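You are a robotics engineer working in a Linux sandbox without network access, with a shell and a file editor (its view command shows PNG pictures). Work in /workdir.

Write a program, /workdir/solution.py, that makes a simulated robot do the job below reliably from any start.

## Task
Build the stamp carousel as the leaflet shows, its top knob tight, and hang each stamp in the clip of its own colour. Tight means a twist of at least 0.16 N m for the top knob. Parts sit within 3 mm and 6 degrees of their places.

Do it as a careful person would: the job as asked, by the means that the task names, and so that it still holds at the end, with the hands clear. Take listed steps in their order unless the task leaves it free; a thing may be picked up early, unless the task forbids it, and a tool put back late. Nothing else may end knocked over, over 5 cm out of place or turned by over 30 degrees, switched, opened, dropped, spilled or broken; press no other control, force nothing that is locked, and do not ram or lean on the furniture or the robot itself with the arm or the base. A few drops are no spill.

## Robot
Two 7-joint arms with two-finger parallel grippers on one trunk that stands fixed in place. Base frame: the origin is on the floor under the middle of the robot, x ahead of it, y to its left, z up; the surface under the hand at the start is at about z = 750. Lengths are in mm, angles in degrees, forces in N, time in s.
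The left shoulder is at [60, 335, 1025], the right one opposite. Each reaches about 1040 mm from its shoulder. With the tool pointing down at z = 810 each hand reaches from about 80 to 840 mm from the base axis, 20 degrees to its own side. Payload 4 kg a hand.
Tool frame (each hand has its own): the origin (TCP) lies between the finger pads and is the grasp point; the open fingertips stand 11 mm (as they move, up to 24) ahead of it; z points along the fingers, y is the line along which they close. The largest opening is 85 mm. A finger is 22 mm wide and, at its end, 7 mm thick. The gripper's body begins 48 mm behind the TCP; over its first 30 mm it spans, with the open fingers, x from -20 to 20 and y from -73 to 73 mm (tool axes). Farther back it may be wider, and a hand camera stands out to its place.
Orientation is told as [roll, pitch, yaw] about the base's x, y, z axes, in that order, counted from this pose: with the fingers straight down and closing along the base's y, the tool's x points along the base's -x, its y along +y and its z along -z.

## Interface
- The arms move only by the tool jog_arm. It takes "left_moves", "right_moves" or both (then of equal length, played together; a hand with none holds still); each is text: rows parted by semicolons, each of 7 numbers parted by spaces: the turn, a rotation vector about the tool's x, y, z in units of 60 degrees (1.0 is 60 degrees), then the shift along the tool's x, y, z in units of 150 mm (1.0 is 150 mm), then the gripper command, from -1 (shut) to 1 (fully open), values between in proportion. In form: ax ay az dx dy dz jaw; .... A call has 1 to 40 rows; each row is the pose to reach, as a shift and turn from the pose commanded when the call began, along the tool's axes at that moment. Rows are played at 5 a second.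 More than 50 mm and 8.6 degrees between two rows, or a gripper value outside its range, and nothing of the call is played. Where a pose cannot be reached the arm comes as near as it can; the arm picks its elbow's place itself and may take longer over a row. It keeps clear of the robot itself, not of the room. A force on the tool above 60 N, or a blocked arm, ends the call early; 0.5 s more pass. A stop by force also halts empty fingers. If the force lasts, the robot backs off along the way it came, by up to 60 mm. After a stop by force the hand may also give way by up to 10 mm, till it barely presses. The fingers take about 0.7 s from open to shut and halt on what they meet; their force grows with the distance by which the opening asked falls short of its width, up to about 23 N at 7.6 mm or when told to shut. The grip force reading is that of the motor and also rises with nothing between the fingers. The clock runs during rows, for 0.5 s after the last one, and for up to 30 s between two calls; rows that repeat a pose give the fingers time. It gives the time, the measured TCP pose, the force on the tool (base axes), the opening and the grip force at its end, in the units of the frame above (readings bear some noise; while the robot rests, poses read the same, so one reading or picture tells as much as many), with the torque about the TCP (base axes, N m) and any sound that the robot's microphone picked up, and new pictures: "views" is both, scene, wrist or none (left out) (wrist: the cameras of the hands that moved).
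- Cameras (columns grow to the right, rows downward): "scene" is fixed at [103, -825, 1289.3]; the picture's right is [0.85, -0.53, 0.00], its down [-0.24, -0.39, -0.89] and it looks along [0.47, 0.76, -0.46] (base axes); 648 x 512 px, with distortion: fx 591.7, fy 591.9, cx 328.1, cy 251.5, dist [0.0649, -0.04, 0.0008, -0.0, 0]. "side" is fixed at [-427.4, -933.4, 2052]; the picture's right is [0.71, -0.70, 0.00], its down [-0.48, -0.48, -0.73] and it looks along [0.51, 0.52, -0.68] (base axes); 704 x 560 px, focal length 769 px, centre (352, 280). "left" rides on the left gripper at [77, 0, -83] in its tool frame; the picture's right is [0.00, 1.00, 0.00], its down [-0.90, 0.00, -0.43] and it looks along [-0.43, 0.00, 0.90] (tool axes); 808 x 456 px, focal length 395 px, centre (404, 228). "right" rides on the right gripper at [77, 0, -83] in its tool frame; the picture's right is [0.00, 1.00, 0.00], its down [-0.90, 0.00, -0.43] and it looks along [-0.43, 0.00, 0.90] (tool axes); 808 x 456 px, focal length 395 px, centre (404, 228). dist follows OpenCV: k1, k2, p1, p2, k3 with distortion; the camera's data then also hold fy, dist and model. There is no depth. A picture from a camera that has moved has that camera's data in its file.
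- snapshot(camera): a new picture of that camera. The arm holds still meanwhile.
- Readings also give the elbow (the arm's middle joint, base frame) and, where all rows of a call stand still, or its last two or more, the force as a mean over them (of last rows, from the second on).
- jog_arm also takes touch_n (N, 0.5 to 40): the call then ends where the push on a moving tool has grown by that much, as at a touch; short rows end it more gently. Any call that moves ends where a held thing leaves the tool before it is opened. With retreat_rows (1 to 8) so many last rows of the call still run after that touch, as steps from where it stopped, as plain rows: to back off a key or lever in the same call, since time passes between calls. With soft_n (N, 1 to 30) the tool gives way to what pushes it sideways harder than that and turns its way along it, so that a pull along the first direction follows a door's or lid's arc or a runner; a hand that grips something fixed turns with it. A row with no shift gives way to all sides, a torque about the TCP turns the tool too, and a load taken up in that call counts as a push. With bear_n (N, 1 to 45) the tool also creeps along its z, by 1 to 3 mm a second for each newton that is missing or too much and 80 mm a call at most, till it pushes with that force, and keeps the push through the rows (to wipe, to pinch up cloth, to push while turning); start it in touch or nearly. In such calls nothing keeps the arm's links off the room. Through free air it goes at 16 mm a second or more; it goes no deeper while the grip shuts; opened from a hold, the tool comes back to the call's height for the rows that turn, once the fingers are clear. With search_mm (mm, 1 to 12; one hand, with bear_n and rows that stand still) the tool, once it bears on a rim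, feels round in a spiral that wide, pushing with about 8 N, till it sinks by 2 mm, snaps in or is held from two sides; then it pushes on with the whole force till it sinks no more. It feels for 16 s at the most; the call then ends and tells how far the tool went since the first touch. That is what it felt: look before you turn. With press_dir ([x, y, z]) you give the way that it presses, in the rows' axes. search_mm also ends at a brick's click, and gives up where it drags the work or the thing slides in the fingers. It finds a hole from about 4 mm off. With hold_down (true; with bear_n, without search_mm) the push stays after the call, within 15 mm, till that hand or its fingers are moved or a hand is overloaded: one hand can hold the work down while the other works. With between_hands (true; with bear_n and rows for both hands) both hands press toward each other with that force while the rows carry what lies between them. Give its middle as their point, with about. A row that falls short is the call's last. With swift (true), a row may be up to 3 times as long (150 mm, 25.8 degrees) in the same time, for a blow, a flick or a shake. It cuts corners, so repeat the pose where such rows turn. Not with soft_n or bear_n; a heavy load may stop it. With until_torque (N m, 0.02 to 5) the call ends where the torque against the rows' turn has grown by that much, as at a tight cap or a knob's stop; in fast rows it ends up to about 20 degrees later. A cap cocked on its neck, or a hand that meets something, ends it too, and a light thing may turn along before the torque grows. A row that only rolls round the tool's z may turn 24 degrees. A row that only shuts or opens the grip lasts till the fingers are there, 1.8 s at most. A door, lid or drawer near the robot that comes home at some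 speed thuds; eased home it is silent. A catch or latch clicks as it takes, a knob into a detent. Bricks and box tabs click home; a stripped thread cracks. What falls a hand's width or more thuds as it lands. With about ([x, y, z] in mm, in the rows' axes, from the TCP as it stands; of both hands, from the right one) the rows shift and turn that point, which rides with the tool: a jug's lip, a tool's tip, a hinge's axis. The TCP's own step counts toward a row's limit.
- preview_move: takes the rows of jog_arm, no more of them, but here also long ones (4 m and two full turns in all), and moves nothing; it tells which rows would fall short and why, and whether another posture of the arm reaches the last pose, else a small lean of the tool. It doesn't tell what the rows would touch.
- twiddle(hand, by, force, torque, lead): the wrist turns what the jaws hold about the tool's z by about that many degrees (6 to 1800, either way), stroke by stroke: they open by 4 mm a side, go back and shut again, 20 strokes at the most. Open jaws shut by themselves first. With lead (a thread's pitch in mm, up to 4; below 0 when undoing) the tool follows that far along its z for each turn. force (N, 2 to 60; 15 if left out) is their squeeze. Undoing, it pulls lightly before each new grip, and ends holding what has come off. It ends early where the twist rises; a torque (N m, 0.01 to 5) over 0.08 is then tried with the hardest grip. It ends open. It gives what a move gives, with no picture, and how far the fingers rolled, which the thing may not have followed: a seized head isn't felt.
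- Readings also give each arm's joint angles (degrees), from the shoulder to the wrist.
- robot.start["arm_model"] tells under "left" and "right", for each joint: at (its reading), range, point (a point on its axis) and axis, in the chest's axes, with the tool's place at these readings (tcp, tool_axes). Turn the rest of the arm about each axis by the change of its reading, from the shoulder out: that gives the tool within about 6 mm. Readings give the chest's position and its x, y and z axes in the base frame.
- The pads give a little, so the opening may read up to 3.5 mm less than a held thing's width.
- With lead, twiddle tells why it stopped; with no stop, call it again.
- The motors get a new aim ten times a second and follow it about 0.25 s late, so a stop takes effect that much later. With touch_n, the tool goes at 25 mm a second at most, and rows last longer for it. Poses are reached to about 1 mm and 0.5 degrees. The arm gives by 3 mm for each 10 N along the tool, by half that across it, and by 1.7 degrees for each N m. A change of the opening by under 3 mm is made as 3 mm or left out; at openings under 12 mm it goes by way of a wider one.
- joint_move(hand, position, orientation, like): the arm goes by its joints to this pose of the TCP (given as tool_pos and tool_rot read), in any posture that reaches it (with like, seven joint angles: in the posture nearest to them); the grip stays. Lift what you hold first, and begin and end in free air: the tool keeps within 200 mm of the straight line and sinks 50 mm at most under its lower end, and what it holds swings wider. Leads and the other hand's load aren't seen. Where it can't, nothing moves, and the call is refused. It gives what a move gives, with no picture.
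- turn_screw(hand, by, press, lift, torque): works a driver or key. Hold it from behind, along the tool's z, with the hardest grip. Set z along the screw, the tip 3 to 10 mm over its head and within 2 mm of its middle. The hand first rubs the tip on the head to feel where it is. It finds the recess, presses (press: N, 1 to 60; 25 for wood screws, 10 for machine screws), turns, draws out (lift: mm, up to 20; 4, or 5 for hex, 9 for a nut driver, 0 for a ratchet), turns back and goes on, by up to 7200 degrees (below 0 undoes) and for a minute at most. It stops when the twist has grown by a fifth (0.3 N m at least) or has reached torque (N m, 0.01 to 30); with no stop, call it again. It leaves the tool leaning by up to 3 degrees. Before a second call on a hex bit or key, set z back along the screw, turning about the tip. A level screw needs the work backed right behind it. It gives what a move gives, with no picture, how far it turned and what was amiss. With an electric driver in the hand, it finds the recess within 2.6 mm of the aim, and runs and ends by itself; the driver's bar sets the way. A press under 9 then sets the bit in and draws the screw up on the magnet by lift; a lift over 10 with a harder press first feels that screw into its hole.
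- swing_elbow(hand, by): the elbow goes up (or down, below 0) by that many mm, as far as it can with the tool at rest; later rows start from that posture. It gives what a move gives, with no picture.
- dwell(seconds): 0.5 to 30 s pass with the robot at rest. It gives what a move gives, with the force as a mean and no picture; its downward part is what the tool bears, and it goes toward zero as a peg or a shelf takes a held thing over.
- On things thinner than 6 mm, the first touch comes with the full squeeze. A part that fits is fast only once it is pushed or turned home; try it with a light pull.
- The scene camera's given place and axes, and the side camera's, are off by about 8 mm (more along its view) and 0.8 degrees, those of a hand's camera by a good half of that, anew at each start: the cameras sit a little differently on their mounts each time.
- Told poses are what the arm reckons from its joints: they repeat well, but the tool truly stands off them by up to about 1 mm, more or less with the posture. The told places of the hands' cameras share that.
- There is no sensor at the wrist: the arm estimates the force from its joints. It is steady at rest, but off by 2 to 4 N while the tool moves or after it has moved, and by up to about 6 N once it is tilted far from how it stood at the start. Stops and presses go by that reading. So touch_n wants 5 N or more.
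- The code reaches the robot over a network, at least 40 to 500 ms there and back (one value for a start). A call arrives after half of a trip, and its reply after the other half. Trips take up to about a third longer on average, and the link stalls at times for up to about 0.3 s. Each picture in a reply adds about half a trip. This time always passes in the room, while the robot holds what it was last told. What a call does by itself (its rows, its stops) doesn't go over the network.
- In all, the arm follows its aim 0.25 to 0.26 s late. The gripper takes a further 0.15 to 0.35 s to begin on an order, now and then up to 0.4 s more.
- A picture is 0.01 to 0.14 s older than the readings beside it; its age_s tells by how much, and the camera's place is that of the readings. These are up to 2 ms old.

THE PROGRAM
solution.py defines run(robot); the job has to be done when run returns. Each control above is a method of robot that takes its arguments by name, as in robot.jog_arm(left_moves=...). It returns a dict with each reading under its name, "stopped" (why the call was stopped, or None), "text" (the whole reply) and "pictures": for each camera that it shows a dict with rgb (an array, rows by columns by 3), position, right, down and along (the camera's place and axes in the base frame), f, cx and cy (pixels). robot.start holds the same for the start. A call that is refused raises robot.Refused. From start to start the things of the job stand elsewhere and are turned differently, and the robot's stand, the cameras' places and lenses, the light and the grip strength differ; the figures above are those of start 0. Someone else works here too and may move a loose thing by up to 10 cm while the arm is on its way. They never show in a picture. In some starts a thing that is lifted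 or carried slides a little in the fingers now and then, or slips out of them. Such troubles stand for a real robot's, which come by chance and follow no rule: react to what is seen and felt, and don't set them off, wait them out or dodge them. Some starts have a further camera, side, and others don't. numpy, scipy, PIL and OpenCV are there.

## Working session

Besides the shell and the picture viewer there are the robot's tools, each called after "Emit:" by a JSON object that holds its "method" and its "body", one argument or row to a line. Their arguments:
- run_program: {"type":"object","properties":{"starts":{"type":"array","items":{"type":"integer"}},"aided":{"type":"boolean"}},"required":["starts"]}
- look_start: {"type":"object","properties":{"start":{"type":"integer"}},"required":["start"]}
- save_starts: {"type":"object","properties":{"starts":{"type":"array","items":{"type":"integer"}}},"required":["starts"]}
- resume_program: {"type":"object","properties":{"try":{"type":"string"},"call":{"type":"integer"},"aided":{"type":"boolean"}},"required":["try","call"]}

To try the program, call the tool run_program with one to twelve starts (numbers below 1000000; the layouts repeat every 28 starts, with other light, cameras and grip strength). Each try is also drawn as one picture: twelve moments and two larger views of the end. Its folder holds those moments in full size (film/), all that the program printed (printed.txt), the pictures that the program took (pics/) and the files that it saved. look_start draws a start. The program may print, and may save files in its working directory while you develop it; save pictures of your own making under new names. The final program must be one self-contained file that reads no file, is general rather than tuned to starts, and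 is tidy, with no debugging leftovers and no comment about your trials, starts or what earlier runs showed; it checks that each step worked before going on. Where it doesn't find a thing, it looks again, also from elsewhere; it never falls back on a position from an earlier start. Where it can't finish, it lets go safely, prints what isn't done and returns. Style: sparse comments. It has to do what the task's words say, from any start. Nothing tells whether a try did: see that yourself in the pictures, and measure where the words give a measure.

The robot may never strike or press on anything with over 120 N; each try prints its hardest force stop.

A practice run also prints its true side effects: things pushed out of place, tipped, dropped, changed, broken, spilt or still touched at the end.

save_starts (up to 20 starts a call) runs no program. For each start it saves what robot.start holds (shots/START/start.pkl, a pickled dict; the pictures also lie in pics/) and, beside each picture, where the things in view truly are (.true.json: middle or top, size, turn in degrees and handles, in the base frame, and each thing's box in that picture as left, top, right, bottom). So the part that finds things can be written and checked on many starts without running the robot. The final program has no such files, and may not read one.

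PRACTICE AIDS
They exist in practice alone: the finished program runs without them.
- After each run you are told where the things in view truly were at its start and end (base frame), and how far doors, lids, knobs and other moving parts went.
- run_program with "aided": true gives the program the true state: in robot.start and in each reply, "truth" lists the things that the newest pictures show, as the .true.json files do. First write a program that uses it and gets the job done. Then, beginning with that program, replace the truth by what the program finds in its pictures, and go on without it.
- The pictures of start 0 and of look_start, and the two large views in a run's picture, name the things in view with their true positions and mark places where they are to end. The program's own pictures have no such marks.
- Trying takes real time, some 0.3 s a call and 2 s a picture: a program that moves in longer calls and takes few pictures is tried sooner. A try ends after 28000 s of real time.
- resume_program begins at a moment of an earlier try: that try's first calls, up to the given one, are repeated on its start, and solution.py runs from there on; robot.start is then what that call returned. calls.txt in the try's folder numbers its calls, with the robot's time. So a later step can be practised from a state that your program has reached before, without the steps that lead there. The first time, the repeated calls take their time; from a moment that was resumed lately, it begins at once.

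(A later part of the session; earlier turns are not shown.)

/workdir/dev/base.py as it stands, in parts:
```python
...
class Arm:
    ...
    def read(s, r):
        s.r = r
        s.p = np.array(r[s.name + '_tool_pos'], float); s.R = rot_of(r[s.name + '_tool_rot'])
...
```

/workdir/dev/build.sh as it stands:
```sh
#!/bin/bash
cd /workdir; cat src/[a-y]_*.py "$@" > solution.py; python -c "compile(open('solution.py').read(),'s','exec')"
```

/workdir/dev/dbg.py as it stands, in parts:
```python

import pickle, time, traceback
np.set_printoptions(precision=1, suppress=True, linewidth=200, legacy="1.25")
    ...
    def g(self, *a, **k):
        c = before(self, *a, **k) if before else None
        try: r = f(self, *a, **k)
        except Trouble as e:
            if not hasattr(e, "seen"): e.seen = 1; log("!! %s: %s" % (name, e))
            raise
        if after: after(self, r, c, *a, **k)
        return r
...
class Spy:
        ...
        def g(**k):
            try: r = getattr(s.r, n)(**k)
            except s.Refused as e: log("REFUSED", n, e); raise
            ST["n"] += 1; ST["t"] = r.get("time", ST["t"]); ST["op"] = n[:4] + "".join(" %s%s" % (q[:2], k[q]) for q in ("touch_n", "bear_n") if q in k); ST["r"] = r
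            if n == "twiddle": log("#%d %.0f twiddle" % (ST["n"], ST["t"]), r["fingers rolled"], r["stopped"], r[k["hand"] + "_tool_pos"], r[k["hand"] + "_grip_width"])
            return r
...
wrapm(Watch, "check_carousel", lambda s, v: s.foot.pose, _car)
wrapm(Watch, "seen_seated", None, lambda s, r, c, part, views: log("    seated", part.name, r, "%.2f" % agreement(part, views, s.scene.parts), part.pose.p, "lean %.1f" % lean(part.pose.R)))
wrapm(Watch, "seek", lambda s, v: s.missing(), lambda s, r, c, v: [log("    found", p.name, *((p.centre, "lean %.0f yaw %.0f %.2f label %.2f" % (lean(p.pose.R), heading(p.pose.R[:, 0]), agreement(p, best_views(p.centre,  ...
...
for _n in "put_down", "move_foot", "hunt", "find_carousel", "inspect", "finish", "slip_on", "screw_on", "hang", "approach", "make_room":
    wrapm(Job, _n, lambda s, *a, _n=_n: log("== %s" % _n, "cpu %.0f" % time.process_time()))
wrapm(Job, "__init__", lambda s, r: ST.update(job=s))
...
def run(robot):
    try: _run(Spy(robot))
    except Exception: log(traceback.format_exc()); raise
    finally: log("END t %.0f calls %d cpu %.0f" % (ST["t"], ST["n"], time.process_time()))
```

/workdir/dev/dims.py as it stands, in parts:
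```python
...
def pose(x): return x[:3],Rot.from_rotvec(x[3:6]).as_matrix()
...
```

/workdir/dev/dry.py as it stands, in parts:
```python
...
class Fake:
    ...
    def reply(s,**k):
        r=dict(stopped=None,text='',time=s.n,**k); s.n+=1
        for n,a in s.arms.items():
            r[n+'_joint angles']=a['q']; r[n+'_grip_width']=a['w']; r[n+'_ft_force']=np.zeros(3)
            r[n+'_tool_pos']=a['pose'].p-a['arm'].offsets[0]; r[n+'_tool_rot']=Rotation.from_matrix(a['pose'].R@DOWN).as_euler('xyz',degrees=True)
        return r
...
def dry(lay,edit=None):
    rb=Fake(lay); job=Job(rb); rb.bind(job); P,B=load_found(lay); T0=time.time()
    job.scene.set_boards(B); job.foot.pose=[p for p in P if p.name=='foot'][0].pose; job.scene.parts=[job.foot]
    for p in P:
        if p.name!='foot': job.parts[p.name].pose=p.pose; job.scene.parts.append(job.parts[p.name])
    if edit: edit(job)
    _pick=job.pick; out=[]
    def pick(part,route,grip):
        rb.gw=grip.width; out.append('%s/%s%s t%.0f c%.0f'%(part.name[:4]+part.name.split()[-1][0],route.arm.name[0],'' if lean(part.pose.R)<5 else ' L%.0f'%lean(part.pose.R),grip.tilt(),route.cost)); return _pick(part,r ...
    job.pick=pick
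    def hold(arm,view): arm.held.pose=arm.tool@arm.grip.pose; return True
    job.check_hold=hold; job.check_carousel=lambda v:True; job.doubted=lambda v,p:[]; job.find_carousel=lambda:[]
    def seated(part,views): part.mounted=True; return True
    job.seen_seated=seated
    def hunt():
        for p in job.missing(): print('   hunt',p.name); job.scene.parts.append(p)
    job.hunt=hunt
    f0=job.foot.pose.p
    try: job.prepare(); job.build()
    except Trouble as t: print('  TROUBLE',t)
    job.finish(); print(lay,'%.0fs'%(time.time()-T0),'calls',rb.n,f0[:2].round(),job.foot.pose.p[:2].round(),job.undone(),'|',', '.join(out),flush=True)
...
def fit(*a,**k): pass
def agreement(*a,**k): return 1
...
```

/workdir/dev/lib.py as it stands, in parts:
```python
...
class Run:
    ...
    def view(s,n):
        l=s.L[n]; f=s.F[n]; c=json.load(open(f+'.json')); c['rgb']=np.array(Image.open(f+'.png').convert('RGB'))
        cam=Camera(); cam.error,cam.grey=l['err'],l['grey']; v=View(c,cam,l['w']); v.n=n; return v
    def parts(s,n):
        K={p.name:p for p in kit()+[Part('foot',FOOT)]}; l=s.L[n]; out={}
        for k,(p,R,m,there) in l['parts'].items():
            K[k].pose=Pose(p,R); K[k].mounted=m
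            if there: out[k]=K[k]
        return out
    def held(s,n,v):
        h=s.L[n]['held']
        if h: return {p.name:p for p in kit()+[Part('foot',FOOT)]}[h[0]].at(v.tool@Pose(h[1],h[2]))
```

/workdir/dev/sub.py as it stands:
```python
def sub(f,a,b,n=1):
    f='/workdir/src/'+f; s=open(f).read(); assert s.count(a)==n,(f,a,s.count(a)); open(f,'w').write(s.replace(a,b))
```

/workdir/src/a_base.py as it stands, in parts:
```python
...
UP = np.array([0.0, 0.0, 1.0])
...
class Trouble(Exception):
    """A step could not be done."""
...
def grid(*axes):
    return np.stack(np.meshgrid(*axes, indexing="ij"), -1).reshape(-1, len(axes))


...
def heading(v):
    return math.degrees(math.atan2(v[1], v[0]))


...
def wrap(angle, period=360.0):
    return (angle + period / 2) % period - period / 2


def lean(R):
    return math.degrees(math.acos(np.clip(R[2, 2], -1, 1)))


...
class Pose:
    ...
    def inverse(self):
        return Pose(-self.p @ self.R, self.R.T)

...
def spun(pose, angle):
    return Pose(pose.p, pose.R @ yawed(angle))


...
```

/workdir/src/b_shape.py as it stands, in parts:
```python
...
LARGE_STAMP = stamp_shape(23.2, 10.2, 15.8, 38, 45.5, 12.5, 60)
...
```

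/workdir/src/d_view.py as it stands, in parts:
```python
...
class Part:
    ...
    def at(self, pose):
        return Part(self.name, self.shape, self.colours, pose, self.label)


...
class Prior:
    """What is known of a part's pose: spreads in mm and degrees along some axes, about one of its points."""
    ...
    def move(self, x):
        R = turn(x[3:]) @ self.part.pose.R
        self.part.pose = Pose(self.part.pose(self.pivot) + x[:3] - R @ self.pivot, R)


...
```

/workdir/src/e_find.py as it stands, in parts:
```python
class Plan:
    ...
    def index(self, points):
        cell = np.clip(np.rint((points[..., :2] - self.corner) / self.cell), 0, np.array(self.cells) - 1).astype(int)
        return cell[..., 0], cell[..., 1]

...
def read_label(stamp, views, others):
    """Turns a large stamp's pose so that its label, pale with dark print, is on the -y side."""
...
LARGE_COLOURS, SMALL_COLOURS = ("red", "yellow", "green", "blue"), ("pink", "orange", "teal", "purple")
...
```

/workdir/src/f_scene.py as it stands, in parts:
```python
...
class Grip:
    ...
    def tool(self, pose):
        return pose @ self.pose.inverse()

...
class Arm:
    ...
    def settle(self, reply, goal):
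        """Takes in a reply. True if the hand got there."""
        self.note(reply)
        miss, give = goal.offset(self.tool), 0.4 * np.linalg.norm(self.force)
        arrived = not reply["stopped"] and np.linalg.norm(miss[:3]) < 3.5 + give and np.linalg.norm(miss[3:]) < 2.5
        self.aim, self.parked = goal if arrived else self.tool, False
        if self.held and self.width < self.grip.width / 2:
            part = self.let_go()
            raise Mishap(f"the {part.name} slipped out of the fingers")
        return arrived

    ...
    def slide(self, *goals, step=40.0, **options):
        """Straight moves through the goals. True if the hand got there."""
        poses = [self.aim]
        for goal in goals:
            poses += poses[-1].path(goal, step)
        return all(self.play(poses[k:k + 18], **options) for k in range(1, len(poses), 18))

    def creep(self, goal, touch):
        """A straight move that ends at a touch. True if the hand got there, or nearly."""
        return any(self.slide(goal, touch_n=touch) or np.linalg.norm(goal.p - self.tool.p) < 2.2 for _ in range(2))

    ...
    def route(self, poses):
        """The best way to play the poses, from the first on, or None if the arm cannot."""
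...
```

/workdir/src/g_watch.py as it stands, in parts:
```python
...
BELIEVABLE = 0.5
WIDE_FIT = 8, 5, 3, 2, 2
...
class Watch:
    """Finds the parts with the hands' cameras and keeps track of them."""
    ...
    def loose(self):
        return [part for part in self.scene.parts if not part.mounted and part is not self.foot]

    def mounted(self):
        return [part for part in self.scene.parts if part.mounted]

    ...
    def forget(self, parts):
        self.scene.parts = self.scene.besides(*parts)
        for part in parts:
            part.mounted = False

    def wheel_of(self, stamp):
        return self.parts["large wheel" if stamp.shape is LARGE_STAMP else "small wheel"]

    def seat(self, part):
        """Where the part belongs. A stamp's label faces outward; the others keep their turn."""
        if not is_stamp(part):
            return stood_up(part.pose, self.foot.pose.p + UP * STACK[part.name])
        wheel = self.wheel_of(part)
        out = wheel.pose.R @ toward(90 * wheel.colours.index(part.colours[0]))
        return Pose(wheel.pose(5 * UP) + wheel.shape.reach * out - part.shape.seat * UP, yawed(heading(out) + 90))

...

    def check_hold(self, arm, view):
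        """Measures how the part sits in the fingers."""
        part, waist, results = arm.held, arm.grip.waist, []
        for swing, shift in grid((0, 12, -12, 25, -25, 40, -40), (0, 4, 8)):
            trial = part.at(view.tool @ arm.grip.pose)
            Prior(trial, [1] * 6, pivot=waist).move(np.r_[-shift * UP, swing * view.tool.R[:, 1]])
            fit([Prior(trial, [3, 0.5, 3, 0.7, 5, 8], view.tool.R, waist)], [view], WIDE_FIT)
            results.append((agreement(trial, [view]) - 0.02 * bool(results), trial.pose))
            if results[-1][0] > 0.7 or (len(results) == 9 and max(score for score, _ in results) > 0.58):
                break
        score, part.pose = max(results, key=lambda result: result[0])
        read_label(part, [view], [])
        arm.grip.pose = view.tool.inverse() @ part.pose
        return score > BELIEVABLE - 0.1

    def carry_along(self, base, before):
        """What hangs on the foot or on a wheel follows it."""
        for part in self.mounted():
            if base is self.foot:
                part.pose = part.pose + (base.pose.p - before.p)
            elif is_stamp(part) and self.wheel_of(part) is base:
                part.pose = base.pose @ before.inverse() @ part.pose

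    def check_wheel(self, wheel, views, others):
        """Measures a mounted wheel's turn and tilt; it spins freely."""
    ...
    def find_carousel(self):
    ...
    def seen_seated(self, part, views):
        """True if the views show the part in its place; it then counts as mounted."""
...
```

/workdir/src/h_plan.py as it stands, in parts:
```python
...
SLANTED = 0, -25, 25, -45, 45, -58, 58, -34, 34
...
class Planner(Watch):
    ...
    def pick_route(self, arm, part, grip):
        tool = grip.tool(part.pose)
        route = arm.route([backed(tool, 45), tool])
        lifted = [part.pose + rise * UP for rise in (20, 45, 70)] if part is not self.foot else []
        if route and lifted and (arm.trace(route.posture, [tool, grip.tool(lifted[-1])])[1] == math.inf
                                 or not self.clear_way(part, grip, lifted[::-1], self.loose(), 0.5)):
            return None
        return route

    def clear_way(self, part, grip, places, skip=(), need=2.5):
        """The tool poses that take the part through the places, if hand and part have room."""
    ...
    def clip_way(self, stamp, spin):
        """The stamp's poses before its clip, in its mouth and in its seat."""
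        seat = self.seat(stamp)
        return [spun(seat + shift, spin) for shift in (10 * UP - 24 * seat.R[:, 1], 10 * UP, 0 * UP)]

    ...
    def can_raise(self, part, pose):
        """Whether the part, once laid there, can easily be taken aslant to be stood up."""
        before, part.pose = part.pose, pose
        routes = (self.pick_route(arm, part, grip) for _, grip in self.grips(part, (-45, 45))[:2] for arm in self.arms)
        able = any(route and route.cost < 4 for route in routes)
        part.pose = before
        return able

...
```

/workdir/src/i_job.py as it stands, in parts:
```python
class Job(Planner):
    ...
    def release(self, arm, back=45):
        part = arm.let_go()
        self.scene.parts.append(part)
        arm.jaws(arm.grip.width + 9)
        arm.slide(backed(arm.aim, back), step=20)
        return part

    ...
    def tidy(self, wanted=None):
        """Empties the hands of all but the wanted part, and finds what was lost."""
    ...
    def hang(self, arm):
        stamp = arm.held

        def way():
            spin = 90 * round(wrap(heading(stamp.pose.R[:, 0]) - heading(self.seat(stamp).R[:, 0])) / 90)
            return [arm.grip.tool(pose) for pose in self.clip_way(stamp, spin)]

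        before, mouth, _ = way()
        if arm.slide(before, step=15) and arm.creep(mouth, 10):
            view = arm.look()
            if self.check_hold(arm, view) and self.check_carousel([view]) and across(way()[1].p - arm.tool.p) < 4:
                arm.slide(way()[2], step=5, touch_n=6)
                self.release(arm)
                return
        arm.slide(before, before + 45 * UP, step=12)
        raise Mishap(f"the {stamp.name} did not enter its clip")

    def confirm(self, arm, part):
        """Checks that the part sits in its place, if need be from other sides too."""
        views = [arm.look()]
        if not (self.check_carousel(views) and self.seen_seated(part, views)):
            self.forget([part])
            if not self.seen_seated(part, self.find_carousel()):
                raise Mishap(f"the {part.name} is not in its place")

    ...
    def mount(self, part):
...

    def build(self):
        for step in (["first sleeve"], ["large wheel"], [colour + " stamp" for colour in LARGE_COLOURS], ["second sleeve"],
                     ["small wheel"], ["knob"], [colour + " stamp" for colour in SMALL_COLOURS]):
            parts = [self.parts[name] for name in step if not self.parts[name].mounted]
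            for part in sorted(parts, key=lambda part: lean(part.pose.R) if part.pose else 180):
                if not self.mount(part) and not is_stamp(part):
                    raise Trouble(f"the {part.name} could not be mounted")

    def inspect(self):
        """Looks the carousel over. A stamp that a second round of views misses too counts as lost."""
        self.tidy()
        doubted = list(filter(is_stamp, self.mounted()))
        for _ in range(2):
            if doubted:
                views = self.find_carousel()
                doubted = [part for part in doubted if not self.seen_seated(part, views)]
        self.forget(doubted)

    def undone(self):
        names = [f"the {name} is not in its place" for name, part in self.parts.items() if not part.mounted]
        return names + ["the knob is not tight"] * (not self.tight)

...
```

```bash
cd /workdir && export OMP_NUM_THREADS=1 OPENBLAS_NUM_THREADS=1; cat > /tmp/a.py <<'E'
exec(open('/workdir/dev/lib.py').read())
r=Run('020'); done=set()
for n in r.L:
    for k,p in r.parts(n).items():
        if p.mounted and k not in done and 'stamp' in k: done.add(k); print(n,k,p.pose.p,'%.1f'%heading(p.pose.R[:,0]))
for k,p in r.parts(631).items():
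    if 'stamp' in k: print(k,p.pose.p,'%.1f'%heading(p.pose.R[:,0]))
E
python /tmp/a.py;  grep -v '^#' runs/020_start19/log.txt | cut -c1-150 | grep -A14 '== inspect' | head -40
```

```text
115 yellow stamp [427.96  47.69 779.4 ] -89.7
169 blue stamp [553.15  48.6  783.33] 93.0
192 red stamp [490.38 108.55 779.45] -179.5
260 green stamp [491.38 -16.2  783.01] 0.7
451 teal stamp [518.43  20.46 861.47] -43.8
477 pink stamp [463.71  72.83 862.93] 136.1
499 purple stamp [518.64  75.19 862.87] 45.2
red stamp [489.53 112.29 782.57] -178.3
yellow stamp [426.03  46.86 782.69] -89.8
green stamp [491.27 -16.66 782.64] 0.7
blue stamp [554.    48.51 782.77] 100.6
pink stamp [463.66  73.61 860.7 ] 135.5
orange stamp [323.97  30.51 749.16] 54.8
teal stamp [519.29  19.4  860.39] -42.2
purple stamp [517.96  76.17 860.19] 45.6
== inspect cpu 87
== find_carousel cpu 87
    foot True 0.72 [490.4  48.  749.3] [ 0.6  1.7 -0.3] | l 0.58 yaw 90.9 lean 0.5 | s 0.70 yaw 136.2 lean 0.2
    seated yellow stamp True 0.76 [426.   46.9 782.7] lean 0.6
    seated blue stamp True 0.74 [554.   48.5 782.8] lean 0.5
    seated red stamp True 0.74 [489.5 112.3 782.6] lean 0.9
    seated green stamp True 0.71 [491.3 -16.7 782.6] lean 0.4
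    seated teal stamp True 0.65 [519.3  19.4 860.4] lean 1.4
    seated pink stamp True 0.62 [463.7  73.6 860.7] lean 4.2
    seated purple stamp True 0.63 [518.   76.2 860.2] lean 1.1
== pick orange stamp right lean 0 tilt 0 cam 55 [324.7  31.  774.7]
    moved [ 0.2 -1.1  0.8 -0.1  0.1 -1.2]
    hold orange stamp False 0.27 [ 0.5  0.1 -0.7] [-0.2 -0.9 -0. ] label 0.00
== approach cpu 90
    hold orange stamp False 0.35 [ 0.  -0.  -0.2] [-0.   0.1 -0. ] label 0.00
--
== inspect cpu 104
== put_down cpu 104
    hold orange stamp False 0.31 [-0.2 -0.1  0.5] [-0.  -0.  -0.1] label 0.00
== hunt cpu 104
    found orange stamp NOT
    found orange stamp [324.   30.5 774.4] lean 0 yaw 55 0.62 label 0.00
== find_carousel cpu 110
    foot True 0.71 [490.5  47.9 749.4] [ 0.1 -0.1  0. ] | l 0.60 yaw 91.0 lean 0.7 | s 0.72 yaw 136.2 lean 0.4
    seated yellow stamp True 0.76 [426.2  46.8 783.2] lean 0.5
    seated blue stamp True 0.75 [554.1  48.4 782.5] lean 0.5
    seated red stamp True 0.72 [489.7 112.  782.8] lean 0.8
    seated green stamp True 0.71 [491.4 -16.8 782.8] lean 0.5
    seated teal stamp True 0.64 [519.4  19.4 860.3] lean 1.3
    seated pink stamp True 0.63 [463.8  73.5 860.6] lean 4.6
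    seated purple stamp True 0.62 [518.1  76.  860.2] lean 1.1
```

```bash
cd /workdir && export OMP_NUM_THREADS=1 OPENBLAS_NUM_THREADS=1; python - <<'E'
exec(open('dev/sub.py').read())
s=open('src/g_watch.py').read()
a=s.index('    def check_hold'); b=s.index('    def carry_along')
s=s[:a]+'''    def check_hold(self, arm, view):
        """Measures how the part sits in the fingers. False if it cannot be made out there."""
        part, waist = arm.held, arm.grip.waist
        part.pose = view.tool @ arm.grip.pose
        read_label(part, [view], [])

        def fitted(swing, shift, play, reaches=WIDE_FIT):
            trial = part.at(part.pose)
            Prior(trial, [1] * 6, pivot=waist).move(np.r_[-shift * UP, swing * view.tool.R[:, 1]])
            fit([Prior(trial, [3, 0.5, play, 0.7, 5, 8], view.tool.R, waist)], [view], reaches)
            return agreement(trial, [view]), trial.pose

        # It is taken to have slid only where that fits clearly better.
        score, pose = fitted(0, 0, 0.15, (3, 2, 2))
        results = [(score + 0.035, pose)]
        for swing, shift in grid((0, 7, -7, 15, -15, 26, -26, 40, -40), (0, 4, -3, 8)):
            if len(results) > 1 and max(score for score, _ in results) > (0.73 if len(results) < 21 else 0.6):
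                break
            results.append(fitted(swing, shift, 3))
        score, part.pose = max(results, key=lambda result: result[0])
        arm.grip.pose = view.tool.inverse() @ part.pose
        return score > BELIEVABLE - 0.1

'''+s[b:]
open('src/g_watch.py','w').write(s)
sub('h_plan.py','10 * UP - 24 * seat.R[:, 1]','10 * UP - 29 * seat.R[:, 1]')
sub('h_plan.py','if part is not self.foot else []','if part in self.loose() else []')
sub('h_plan.py','''        before, part.pose = part.pose, pose
        routes''','''        before, part.pose = part.pose, pose
        routes''')
sub('h_plan.py','''        lifted = [part.pose + rise * UP for rise in (20, 45, 70)] if part in self.loose() else []
''','''        lifted = [] if part is self.foot or part.mounted else [part.pose + rise * UP for rise in (20, 45, 70)]
''')
sub('f_scene.py','''        self.aim, self.parked = goal if arrived else self.tool, False
''','''        pressing = not reply["stopped"] and np.linalg.norm(self.force) > 6
        self.aim, self.parked = goal if arrived or pressing else self.tool, False
''')
sub('i_job.py','if arm.slide(before, step=15) and arm.creep(mouth, 10):','if arm.creep(before, 8) and arm.creep(mouth, 10):')
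s=open('src/i_job.py').read()
a=s.index('    def build'); b=s.index('    def undone')
s=s[:a]+'''    def straighten(self, stamp):
        """Turns a hanging stamp square to its clip."""
        error = wrap(heading(self.seat(stamp).R[:, 0]) - heading(stamp.pose.R[:, 0]), 180 if stamp.shape is LARGE_STAMP else 90)

        def way():
            return [stamp.pose + 2.5 * UP, spun(stamp.pose, error) + 2.5 * UP, spun(stamp.pose, error)]

        def onward(arm, _, grip):
            tools = self.clear_way(stamp, grip, way(), [self.wheel_of(stamp)], 1)
            return tools and arm.route(tools)

        plan = abs(error) > 4.5 and self.plan(stamp, SLANTED[:3], onward)
        if plan:
            arm = self.pick(stamp, *plan[1:])
            arm.slide(*map(arm.grip.tool, way()), step=5)
            self.release(arm)
            self.confirm(arm, stamp)

    def inspect(self):
        """Looks the hanging stamps over. One that a second round of views misses too counts as lost."""
        self.tidy()
        doubted = list(filter(is_stamp, self.mounted()))
        for _ in range(2):
            if doubted:
                views = self.find_carousel()
                doubted = [part for part in doubted if not self.seen_seated(part, views)]
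        self.forget(doubted)
        for stamp in filter(is_stamp, self.mounted()):
            self.straighten(stamp)

    def stack(self, *names):
        for name in names:
            if not self.mount(self.parts[name]):
                raise Trouble(f"the {name} could not be mounted")

    def hang_all(self, colours):
        stamps = [self.parts[colour + " stamp"] for colour in colours]
        for _ in range(3):
            waiting = [stamp for stamp in stamps if not stamp.mounted]
            for stamp in sorted(waiting, key=lambda stamp: lean(stamp.pose.R) if stamp in self.loose() else 180):
                self.mount(stamp)
            try:
                if waiting:
                    self.inspect()
            except Mishap as mishap:
                print(mishap)

    def build(self):
        self.stack("first sleeve", "large wheel")
        self.hang_all(LARGE_COLOURS)
        self.stack("second sleeve", "small wheel", "knob")
        self.hang_all(LARGE_COLOURS + SMALL_COLOURS)

'''+s[b:]
s=s.replace('''        for _ in range(2):
            job.build()
            job.inspect()
            if not job.undone():
                break
''','''        job.build()
''')
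open('src/i_job.py','w').write(s)
s=open('dev/dbg.py').read()
s=s.replace('"cpu %.0f" % time.process_time()','"cpu %.0f wall %.0f" % (time.process_time(), os.times().elapsed - W0)').replace('import pickle, time, traceback','import os, pickle, time, traceback\nW0 = os.times().elapsed')
s=s.replace('''"END t %.0f calls %d cpu %.0f" % (ST["t"], ST["n"], time.process_time())''','''"END t %.0f calls %d cpu %.0f wall %.0f" % (ST["t"], ST["n"], time.process_time(), os.times().elapsed - W0)''')
s=s.replace('''"lean %.1f" % lean(part.pose.R)))''','''"lean %.1f yaw %.1f" % (lean(part.pose.R), heading(part.pose.R[:, 0]))))''')
open('dev/dbg.py','w').write(s)
E
grep -n 'arm.slide(before, before' -B8 src/i_job.py | head -3; python dev/dry.py 3 19 | cut -c1-80; cat > /tmp/a.py <<'E'
exec(open('/workdir/dev/lib.py').read())
r=Run('020')
class A: pass
for n,m in (121,121),(124,121),(126,121),(128,121),(148,148),(160,148),(100,100),(335,335),(338,335),(368,368),(437,434),(201,201),(74,74),(58,58),(311,308):
    v=r.view(n); a=A(); a.held=r.held(m,v); a.grip=A(); a.grip.pose=g=v.tool.inverse()@a.held.pose; w=a.grip.waist=r.L[m]['held'][3]; t=time.time()
    ok=Watch.check_hold(None,a,v); print(n,a.held.name,ok,'%.2f'%agreement(a.held,[v]),a.grip.pose(w)-g(w),a.grip.pose.R[:,2],'%.0f'%wrap(heading(a.grip.pose.R[:,0])-heading(g.R[:,0])),'%.1fs'%(time.time()-t))
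E
python /tmp/a.py
```

```text
214-
215-        before, mouth, _ = way()
216-        if arm.creep(before, 8) and arm.creep(mouth, 10):
3 15s calls 291 [461.  21.] [461.  21.] [] | blues/l L87 t-90 c0, secos/l L89 t-
19 12s calls 259 [490.  48.] [490.  48.] [] | red s/l L88 t45 c0, firss/l t0 c0,
121 blue stamp True 0.69 [-0.55  0.02 -0.05] [ 0.  0. -1.] -180 0.4s
124 blue stamp True 0.67 [-0.36 -0.02 -0.05] [ 0. -0. -1.] 180 0.5s
126 blue stamp True 0.66 [-0.46 -0.   -0.05] [-0. -0. -1.] -180 0.4s
128 blue stamp True 0.70 [-0.48  0.01 -0.02] [ 0.01  0.   -1.  ] -179 0.0s
148 blue stamp True 0.66 [-0.14  0.02  0.  ] [ 0. -0. -1.] -180 0.4s
160 blue stamp True 0.65 [ 0.01  0.01 -2.37] [ 0.1  0.  -1. ] 2 0.4s
100 yellow stamp True 0.71 [ 0.11 -0.04  0.04] [ 0.    0.01 -1.  ] -0 0.0s
335 orange stamp True 0.70 [-0.11  0.09 -0.1 ] [ 0.01  0.   -1.  ] 16 0.3s
338 orange stamp True 0.67 [-0.19  0.03 -0.06] [ 0.01 -0.   -1.  ] 16 0.3s
368 orange stamp True 0.65 [0.62 0.03 0.  ] [ 0.01  0.   -1.  ] -1 0.3s
437 teal stamp True 0.70 [ 0.96  0.08 -0.89] [ 0.01  0.   -1.  ] 15 0.3s
201 green stamp True 0.66 [0.19 0.01 0.03] [-0.82  0.    0.58] 0 0.3sTraceback (most recent call last):
  File "/tmp/a.py", line 5, in <module>
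    v=r.view(n); a=A(); a.held=r.held(m,v); a.grip=A(); a.grip.pose=g=v.tool.inverse()@a.held.pose; w=a.grip.waist=r.L[m]['held'][3]; t=time.time()
                                                                                       ^^^^^^^^^^^
AttributeError: 'NoneType' object has no attribute 'pose'
```

```bash
cd /workdir && dev/build.sh dev/dbg.py
```

```text
(no output)
```

Emit:
{"method": "run_program", "body": {
  "starts": [28,31,51,45]
}}

```text
start 28: the program ran to its end; ended at 1211 s after 599 calls; force stops 0; side effects: none; picture: runs/021_start28/film.png
truly, at the start (base frame, mm): carousel foot middle [591.0, -53.0, 834.0], turned -104.0 degrees; spindle sleeve middle [358.0, 211.0, 776.0], turned -99.0 degrees; large clip wheel middle [656.0, 271.0, 765.0], turned -111.0 degrees; red handled stamp middle [403.0, 318.0, 788.0], turned -106.0 degrees; yellow handled stamp middle [466.0, 284.0, 788.0], turned -93.0 degrees; green handled stamp middle [339.0, 191.0, 763.0], turned 57.0 degrees; blue handled stamp middle [513.0, 262.0, 788.0], turned 92.0 degrees; spindle sleeve middle [602.0, -256.0, 784.0], turned 86.0 degrees; small clip wheel middle [487.0, -371.0, 766.0], turned -22.0 degrees; pink handled stamp middle [615.0, -180.0, 762.0], turned 169.0 degrees; orange handled stamp middle [383.0, -220.0, 783.0], turned 172.0 degrees; teal handled stamp middle [393.0, -339.0, 783.0], turned 130.0 degrees; purple handled stamp middle [431.0, -196.0, 775.0], turned -89.0 degrees; top knob middle [566.0, -176.0, 765.0], turned -19.0 degrees; large stamp board middle [508.0, 241.0, 754.0], turned -87.0 degrees; small stamp board middle [503.0, -324.0, 754.0], turned -94.0 degrees
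truly, at the end (base frame, mm): carousel foot middle [474.0, 0.0, 834.0], turned -107.0 degrees; spindle sleeve middle [474.0, 1.0, 863.0], turned 129.0 degrees; large clip wheel middle [474.0, 0.0, 828.0], turned 17.0 degrees; red handled stamp middle [535.0, 20.0, 814.0], turned 103.0 degrees; yellow handled stamp middle [455.0, 62.0, 814.0], turned -163.0 degrees; green handled stamp middle [413.0, -19.0, 814.0], turned -74.0 degrees; blue handled stamp middle [493.0, -61.0, 814.0], turned 18.0 degrees; spindle sleeve middle [474.0, 0.0, 794.0], turned -125.0 degrees; small clip wheel middle [474.0, 0.0, 897.0], turned 62.0 degrees; pink handled stamp middle [492.0, 35.0, 887.0], turned -27.0 degrees; orange handled stamp middle [438.0, 19.0, 887.0], turned 149.0 degrees; teal handled stamp middle [455.0, -35.0, 887.0], turned -28.0 degrees; purple handled stamp middle [509.0, -18.0, 887.0], turned -115.0 degrees; top knob middle [474.0, 0.0, 921.0], turned -12.0 degrees; small stamp board middle [503.0, -324.0, 754.0], turned -94.0 degrees; large stamp board middle [508.0, 241.0, 754.0], turned -87.0 degrees
the red stamp did not enter its clip
the teal stamp did not enter its clip
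The carousel is built and all stamps hang.

start 31: the program ran to its end; ended at 2097 s after 1030 calls; force stops 0; side effects: none; picture: runs/021_start31/film.png
truly, at the start (base frame, mm): carousel foot middle [462.0, 19.0, 834.0], turned 14.0 degrees; spindle sleeve middle [491.0, 117.0, 758.0], turned -3.0 degrees; large clip wheel middle [588.0, 323.0, 766.0], turned -7.0 degrees; red handled stamp middle [336.0, 331.0, 788.0], turned 90.0 degrees; yellow handled stamp middle [424.0, 354.0, 788.0], turned -166.0 degrees; green handled stamp middle [428.0, 297.0, 788.0], turned 40.0 degrees; blue handled stamp middle [547.0, 110.0, 762.0], turned -13.0 degrees; spindle sleeve middle [426.0, -165.0, 784.0], turned -93.0 degrees; small clip wheel middle [514.0, -293.0, 766.0], turned -46.0 degrees; pink handled stamp middle [367.0, -248.0, 783.0], turned 14.0 degrees; orange handled stamp middle [330.0, -200.0, 783.0], turned -68.0 degrees; teal handled stamp middle [310.0, -115.0, 762.0], turned 106.0 degrees; purple handled stamp middle [583.0, -194.0, 783.0], turned 77.0 degrees; top knob middle [308.0, -387.0, 764.0], turned 18.0 degrees; small stamp board middle [449.0, -267.0, 754.0], turned -91.0 degrees; large stamp board middle [443.0, 256.0, 754.0], turned -90.0 degrees
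truly, at the end (base frame, mm): carousel foot middle [462.0, 20.0, 834.0], turned 12.0 degrees; spindle sleeve middle [462.0, 19.0, 863.0], turned 66.0 degrees; large clip wheel middle [462.0, 20.0, 828.0], turned 130.0 degrees; red handled stamp middle [421.0, 69.0, 814.0], turned -142.0 degrees; yellow handled stamp middle [412.0, -21.0, 814.0], turned -47.0 degrees; green handled stamp middle [503.0, -29.0, 814.0], turned 39.0 degrees; blue handled stamp middle [511.0, 61.0, 814.0], turned 129.0 degrees; spindle sleeve middle [462.0, 19.0, 794.0], turned 14.0 degrees; small clip wheel middle [462.0, 20.0, 897.0], turned 178.0 degrees; pink handled stamp middle [422.0, 21.0, 887.0], turned 177.0 degrees; orange handled stamp middle [460.0, -21.0, 887.0], turned 88.0 degrees; teal handled stamp middle [501.0, 18.0, 887.0], turned 176.0 degrees; purple handled stamp middle [463.0, 59.0, 887.0], turned 86.0 degrees; top knob middle [462.0, 20.0, 921.0], turned 57.0 degrees; small stamp board middle [449.0, -267.0, 754.0], turned -91.0 degrees; large stamp board middle [443.0, 256.0, 754.0], turned -90.0 degrees
the yellow stamp did not enter its clip
the yellow stamp did not enter its clip
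there is no way to take the second sleeve
the second sleeve is no longer where it was
the knob slipped out of the fingers
the purple stamp did not enter its clip
the purple stamp did not enter its clip
the purple stamp did not enter its clip
the purple stamp did not enter its clip
the purple stamp did not enter its clip
the purple stamp did not enter its clip
the teal stamp did not enter its clip
The carousel is built and all stamps hang.

start 51: the program ran to its end; ended at 2513 s after 1274 calls; force stops 0; side effects: none; picture: runs/021_start51/film.png
truly, at the start (base frame, mm): carousel foot middle [603.0, 44.0, 834.0], turned -14.0 degrees; spindle sleeve middle [653.0, 147.0, 776.0], turned 74.0 degrees; large clip wheel middle [638.0, 324.0, 765.0], turned -126.0 degrees; red handled stamp middle [387.0, 338.0, 788.0], turned -130.0 degrees; yellow handled stamp middle [497.0, 381.0, 784.0], turned -71.0 degrees; green handled stamp middle [379.0, 222.0, 788.0], turned 96.0 degrees; blue handled stamp middle [452.0, 209.0, 788.0], turned -90.0 degrees; spindle sleeve middle [514.0, -114.0, 758.0], turned -3.0 degrees; small clip wheel middle [560.0, -308.0, 766.0], turned 38.0 degrees; pink handled stamp middle [375.0, -326.0, 783.0], turned -41.0 degrees; orange handled stamp middle [361.0, -389.0, 775.0], turned -145.0 degrees; teal handled stamp middle [382.0, -266.0, 783.0], turned -180.0 degrees; purple handled stamp middle [662.0, -113.0, 762.0], turned 74.0 degrees; top knob middle [414.0, -131.0, 763.0], turned 179.0 degrees; large stamp board middle [490.0, 256.0, 754.0], turned -88.0 degrees; small stamp board middle [489.0, -257.0, 754.0], turned -92.0 degrees
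truly, at the end (base frame, mm): carousel foot middle [432.0, 44.0, 834.0], turned -19.0 degrees; spindle sleeve middle [432.0, 45.0, 794.0], turned 61.0 degrees; large clip wheel middle [432.0, 45.0, 828.0], turned -1.0 degrees; red handled stamp middle [496.0, 44.0, 814.0], turned 90.0 degrees; yellow handled stamp middle [432.0, 111.0, 815.0], turned -179.0 degrees; green handled stamp middle [367.0, 45.0, 814.0], turned -90.0 degrees; blue handled stamp middle [431.0, -21.0, 815.0], turned 16.0 degrees; spindle sleeve middle [431.0, 45.0, 863.0], turned 22.0 degrees; small clip wheel middle [431.0, 45.0, 897.0], turned 45.0 degrees; pink handled stamp middle [375.0, -326.0, 783.0], turned -41.0 degrees; orange handled stamp middle [361.0, -389.0, 775.0], turned -145.0 degrees; teal handled stamp middle [382.0, -266.0, 783.0], turned -180.0 degrees; purple handled stamp middle [662.0, -113.0, 762.0], turned 74.0 degrees; top knob middle [466.0, -33.0, 765.0], turned 107.0 degrees; small stamp board middle [489.0, -257.0, 754.0], turned -92.0 degrees; large stamp board middle [490.0, 256.0, 754.0], turned -88.0 degrees
the fingers missed the foot
the red stamp did not enter its clip
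the red stamp did not enter its clip
the red stamp did not enter its clip
the red stamp slipped out of the fingers
the red stamp was not found
the red stamp was not found
the red stamp did not enter its clip
the blue stamp did not enter its clip
the green stamp did not enter its clip
the green stamp did not enter its clip
the green stamp did not enter its clip
the green stamp did not enter its clip
the green stamp did not enter its clip
the green stamp did not enter its clip
the yellow stamp slipped out of the fingers
the yellow stamp slipped out of the fingers
the left hand could not rise
the red stamp did not enter its clip
the second sleeve is no longer where it was
the knob slipped out of the fingers
there is no way to take the knob
there is no way to take the knob
there is no way to take the knob
there is no way to take the knob
there is no way to take the knob
there is no way to take the knob
the knob could not be mounted
Not done: the pink stamp is not in its place; the orange stamp is not in its place; the teal stamp is not in its place; the purple stamp is not in its place; the knob is not in its place; the knob is not tight

start 45: the program ran to its end; ended at 2412 s after 1154 calls; force stops 0; side effects: none; picture: runs/021_start45/film.png
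truly, at the start (base frame, mm): carousel foot middle [497.0, -139.0, 834.0], turned -122.0 degrees; spindle sleeve middle [443.0, 51.0, 758.0], turned 3.0 degrees; large clip wheel middle [544.0, 183.0, 766.0], turned -178.0 degrees; red handled stamp middle [435.0, 149.0, 788.0], turned 116.0 degrees; yellow handled stamp middle [405.0, 232.0, 788.0], turned -95.0 degrees; green handled stamp middle [383.0, 47.0, 764.0], turned -134.0 degrees; blue handled stamp middle [505.0, 60.0, 784.0], turned 54.0 degrees; spindle sleeve middle [491.0, -358.0, 784.0], turned -34.0 degrees; small clip wheel middle [591.0, -432.0, 766.0], turned 85.0 degrees; pink handled stamp middle [325.0, -383.0, 783.0], turned -91.0 degrees; orange handled stamp middle [326.0, -443.0, 783.0], turned -44.0 degrees; teal handled stamp middle [403.0, -215.0, 762.0], turned 92.0 degrees; purple handled stamp middle [337.0, -312.0, 783.0], turned 164.0 degrees; top knob middle [558.0, -270.0, 772.0], turned 124.0 degrees; small stamp board middle [458.0, -367.0, 754.0], turned -89.0 degrees; large stamp board middle [446.0, 188.0, 754.0], turned -89.0 degrees
truly, at the end (base frame, mm): carousel foot middle [429.0, -120.0, 834.0], turned -121.0 degrees; spindle sleeve middle [387.0, 28.0, 758.0], turned -96.0 degrees; large clip wheel middle [429.0, -121.0, 828.0], turned 180.0 degrees; red handled stamp middle [364.0, -120.0, 815.0], turned -92.0 degrees; yellow handled stamp middle [428.0, -185.0, 814.0], turned 1.0 degrees; green handled stamp middle [492.0, -120.0, 815.0], turned 90.0 degrees; blue handled stamp middle [429.0, -56.0, 815.0], turned 178.0 degrees; spindle sleeve middle [429.0, -120.0, 794.0], turned 105.0 degrees; small clip wheel middle [591.0, -432.0, 766.0], turned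 85.0 degrees; pink handled stamp middle [325.0, -383.0, 783.0], turned -91.0 degrees; orange handled stamp middle [326.0, -443.0, 783.0], turned -44.0 degrees; teal handled stamp middle [460.0, -315.0, 783.0], turned 47.0 degrees; purple handled stamp middle [337.0, -312.0, 783.0], turned 164.0 degrees; top knob middle [558.0, -270.0, 772.0], turned 124.0 degrees; small stamp board middle [458.0, -367.0, 754.0], turned -89.0 degrees; large stamp board middle [446.0, 188.0, 754.0], turned -89.0 degrees
the red stamp did not enter its clip
the yellow stamp did not enter its clip
the yellow stamp did not enter its clip
the yellow stamp did not enter its clip
the yellow stamp did not enter its clip
the yellow stamp did not enter its clip
the yellow stamp did not enter its clip
the red stamp is no longer where it was
the red stamp is no longer where it was
there is no way to take the red stamp
there is no way to take the red stamp
the second sleeve could not be mounted
Not done: the small wheel is not in its place; the pink stamp is not in its place; the orange stamp is not in its place; the teal stamp is not in its place; the purple stamp is not in its place; the knob is not in its place; the second sleeve is not in its place; the knob is not tight
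```

```bash
cd /workdir; for s in 28 31 51 45; do tail -1 runs/021_start$s/log.txt; done; for s in 28 31 45; do echo "--- $s"; grep -B5 'did not enter' runs/021_start$s/log.txt | grep -v '^==' | cut -c1-165 | head -22; done
```

```text
END t 1211 calls 591 cpu 109 wall 2057
END t 2097 calls 1020 cpu 156 wall 3178
END t 2513 calls 1250 cpu 177 wall 3496
END t 2412 calls 1134 cpu 257 wall 3456
--- 28
#118 233 l jog_ to8 [562.8  29.8 862.7] miss [-0.6  0.  -0.1] 0.4 F[ 0 -1  0] w24.9 
#119 234 l jog_ to10 [535.2  20.6 862.7] miss [-0.4  0.1  0.2] 0.4 F[0 0 0] w24.9 
    hold red stamp True 0.70 [ 4.7  0.  -6.6] [  0.  -38.7   0.1] label 4.00
    foot True 0.66 [474.4  -0.5 750.4] [-0.5 -0.8  1.2] | l 0.68 yaw 18.7 lean 4.4
#121 237 l jog_ [562.8  29.8 907.7] miss [-0.1  0.6  0.4] 0.2 F[ 0 -2  0] w24.9 
!! hang: the red stamp did not enter its clip
--
#473 990 r jog_ to8 [440.9 -61.2 930.4] miss [ 0.1  0.  -0.2] 0.4 F[1 0 1] w22.9 
#474 992 r jog_ to10 [454.7 -35.7 930.4] miss [-0.5  0.2  0.1] 0.4 F[-1 -1  0] w22.9 
    hold teal stamp True 0.59 [ 5.2  0.1 -7.9] [ -0.5 -38.9  -0.5] label 0.00
    foot True 0.41 [474.1   0.3 750. ] [0.  0.1 0. ] | l 0.51 yaw 17.1 lean 1.1 | s 0.72 yaw 61.9 lean 0.3
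#476 995 r jog_ [440.9 -61.2 975.4] miss [-0.2 -0.2  0.3] 0.3 F[ 0 -1  0] w22.9 
!! hang: the teal stamp did not enter its clip
--- 31
#129 248 l jog_ to8 [392.3 -42.3 863.3] miss [-0.   0.5  0.2] 0.3 F[ 2  2 -3] w24.7 
#130 250 l jog_ to10 [414.  -23.1 863.3] miss [0.3 0.4 0.3] 0.3 F[ 1  1 -1] w24.7 
    hold yellow stamp True 0.59 [ 3.8 -0.  -5.4] [ -1.3 -38.6  -3.5] label 6.59
    foot True 0.64 [462.6  18.8 750.8] [0.5 0.2 0.8] | l 0.65 yaw 131.4 lean 3.3
#132 253 l jog_ [392.3 -42.3 908.3] miss [-0.4  0.2  0.4] 0.3 F[ 1  0 -4] w24.7 
!! hang: the yellow stamp did not enter its clip
--
#186 359 l jog_ to8 [392.2 -42.7 863.1] miss [-0.2  0.1 -0.5] 0.3 F[ 2  1 -2] w24.7 
#187 360 l jog_ to10 [414.  -23.5 863.1] miss [-0.2  0.1  0.3] 0.4 F[ 2  0 -1] w24.7 
    hold yellow stamp True 0.62 [ 4.5  0.  -5.5] [ -0.9 -29.8  -3.9] label 9.17
    foot True 0.64 [462.5  18.7 750.7] [0.4 0.3 0.2] | l 0.66 yaw 131.4 lean 3.0
#189 363 l jog_ [392.2 -42.7 908.1] miss [-0.2  0.2  0.4] 0.3 F[ 2  1 -3] w24.7 
!! hang: the yellow stamp did not enter its clip
--
#519 1157 r jog_ to8 [466.   90.3 932.6] miss [-0.1 -0.2 -0.5] 0.1 F[1 0 0] w22.8 
#520 1158 r jog_ to10 [464.1  61.3 932.6] miss [ 0.3 -0.2  0.4] 0.2 F[ 2  0 -2] w22.8 
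    hold purple stamp True 0.66 [ 6.1 -0.1 -8.2] [  0.3 -37.4   0.8] label 0.00
    foot True 0.56 [461.1  20.6 750.2] [-0.3 -0.9 -0. ] | l 0.55 yaw 129.8 lean 0.2 | s 0.75 yaw 176.3 lean 2.6
#522 1162 r jog_ [466.   90.3 977.6] miss [ 0.3 -0.7  0.2] 0.2 F[ 2  0 -2] w22.8 
!! hang: the purple stamp did not enter its clip
--
#577 1265 r jog_ to8 [465.5  90.8 932. ] miss [ 0.3 -0.1 -0.2] 0.1 F[ 1  0 -2] w22.8 
--- 45
#119 239 l jog_ to8 [ 336.9 -119.8  861.3] miss [-0.5 -0.2 -0.1] 0.4 F[1 0 1] w24.9 
#120 241 l jog_ to10 [ 365.9 -119.9  861.3] miss [0.6 0.1 0.2] 0.3 F[1 0 0] w24.9 
    hold red stamp True 0.51 [ 3.9 -0.5 -5.1] [  4.5 -39.4  12. ] label 10.75
    foot True 0.66 [ 429.8 -120.2  750.4] [0.9 0.2 1.1] | l 0.74 yaw 179.8 lean 0.4
#122 244 l jog_ [ 336.9 -119.8  906.3] miss [0.1 0.3 0.5] 0.3 F[-1 -1  1] w24.9 
!! hang: the red stamp did not enter its clip
--
#200 380 l jog_ to8 [ 429.3 -212.3  863.9] miss [-0.2  0.5 -0.1] 0.3 F[0 0 1] w24.9 
#201 382 l jog_ to10 [ 429.3 -183.3  863.9] miss [ 0.1 -0.2  0.6] 0.2 F[ 0 -1  1] w24.9 
    hold yellow stamp True 0.58 [ 4.5 -0.1 -6. ] [ -2.2 -37.6  -5.9] label 4.00
    foot True 0.67 [ 428.8 -119.6  750.6] [-0.3  1.   0.1] | l 0.68 yaw 180.0 lean 3.6
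#203 385 l jog_ [ 429.3 -212.3  908.9] miss [ 0.3 -0.1 -0.7] 0.2 F[0 1 0] w24.9 
!! hang: the yellow stamp did not enter its clip
--
#263 522 l jog_ to8 [ 429.4 -212.7  863.6] miss [0.2 0.  0.1] 0.3 F[1 0 0] w24.9 
#264 523 l jog_ to10 [ 429.2 -183.7  863.6] miss [ 0.3 -0.4 -0.1] 0.3 F[ 0  0 -1] w24.9 
    hold yellow stamp True 0.58 [ 4.2 -0.1 -5.9] [ -2.1 -38.4  -5.7] label 4.00
    foot True 0.67 [ 429.  -120.2  749.7] [ 0.3  0.7 -0.5] | l 0.67 yaw -179.7 lean 4.3
#266 526 l jog_ [ 429.4 -212.7  908.6] miss [-0.2  0.   0.5] 0.3 F[1 0 0] w24.9 
!! hang: the yellow stamp did not enter its clip
--
#323 645 l jog_ to8 [ 429.7 -213.3  862.7] miss [0.1 0.1 0.4] 0.2 F[0 0 1] w24.9 
```

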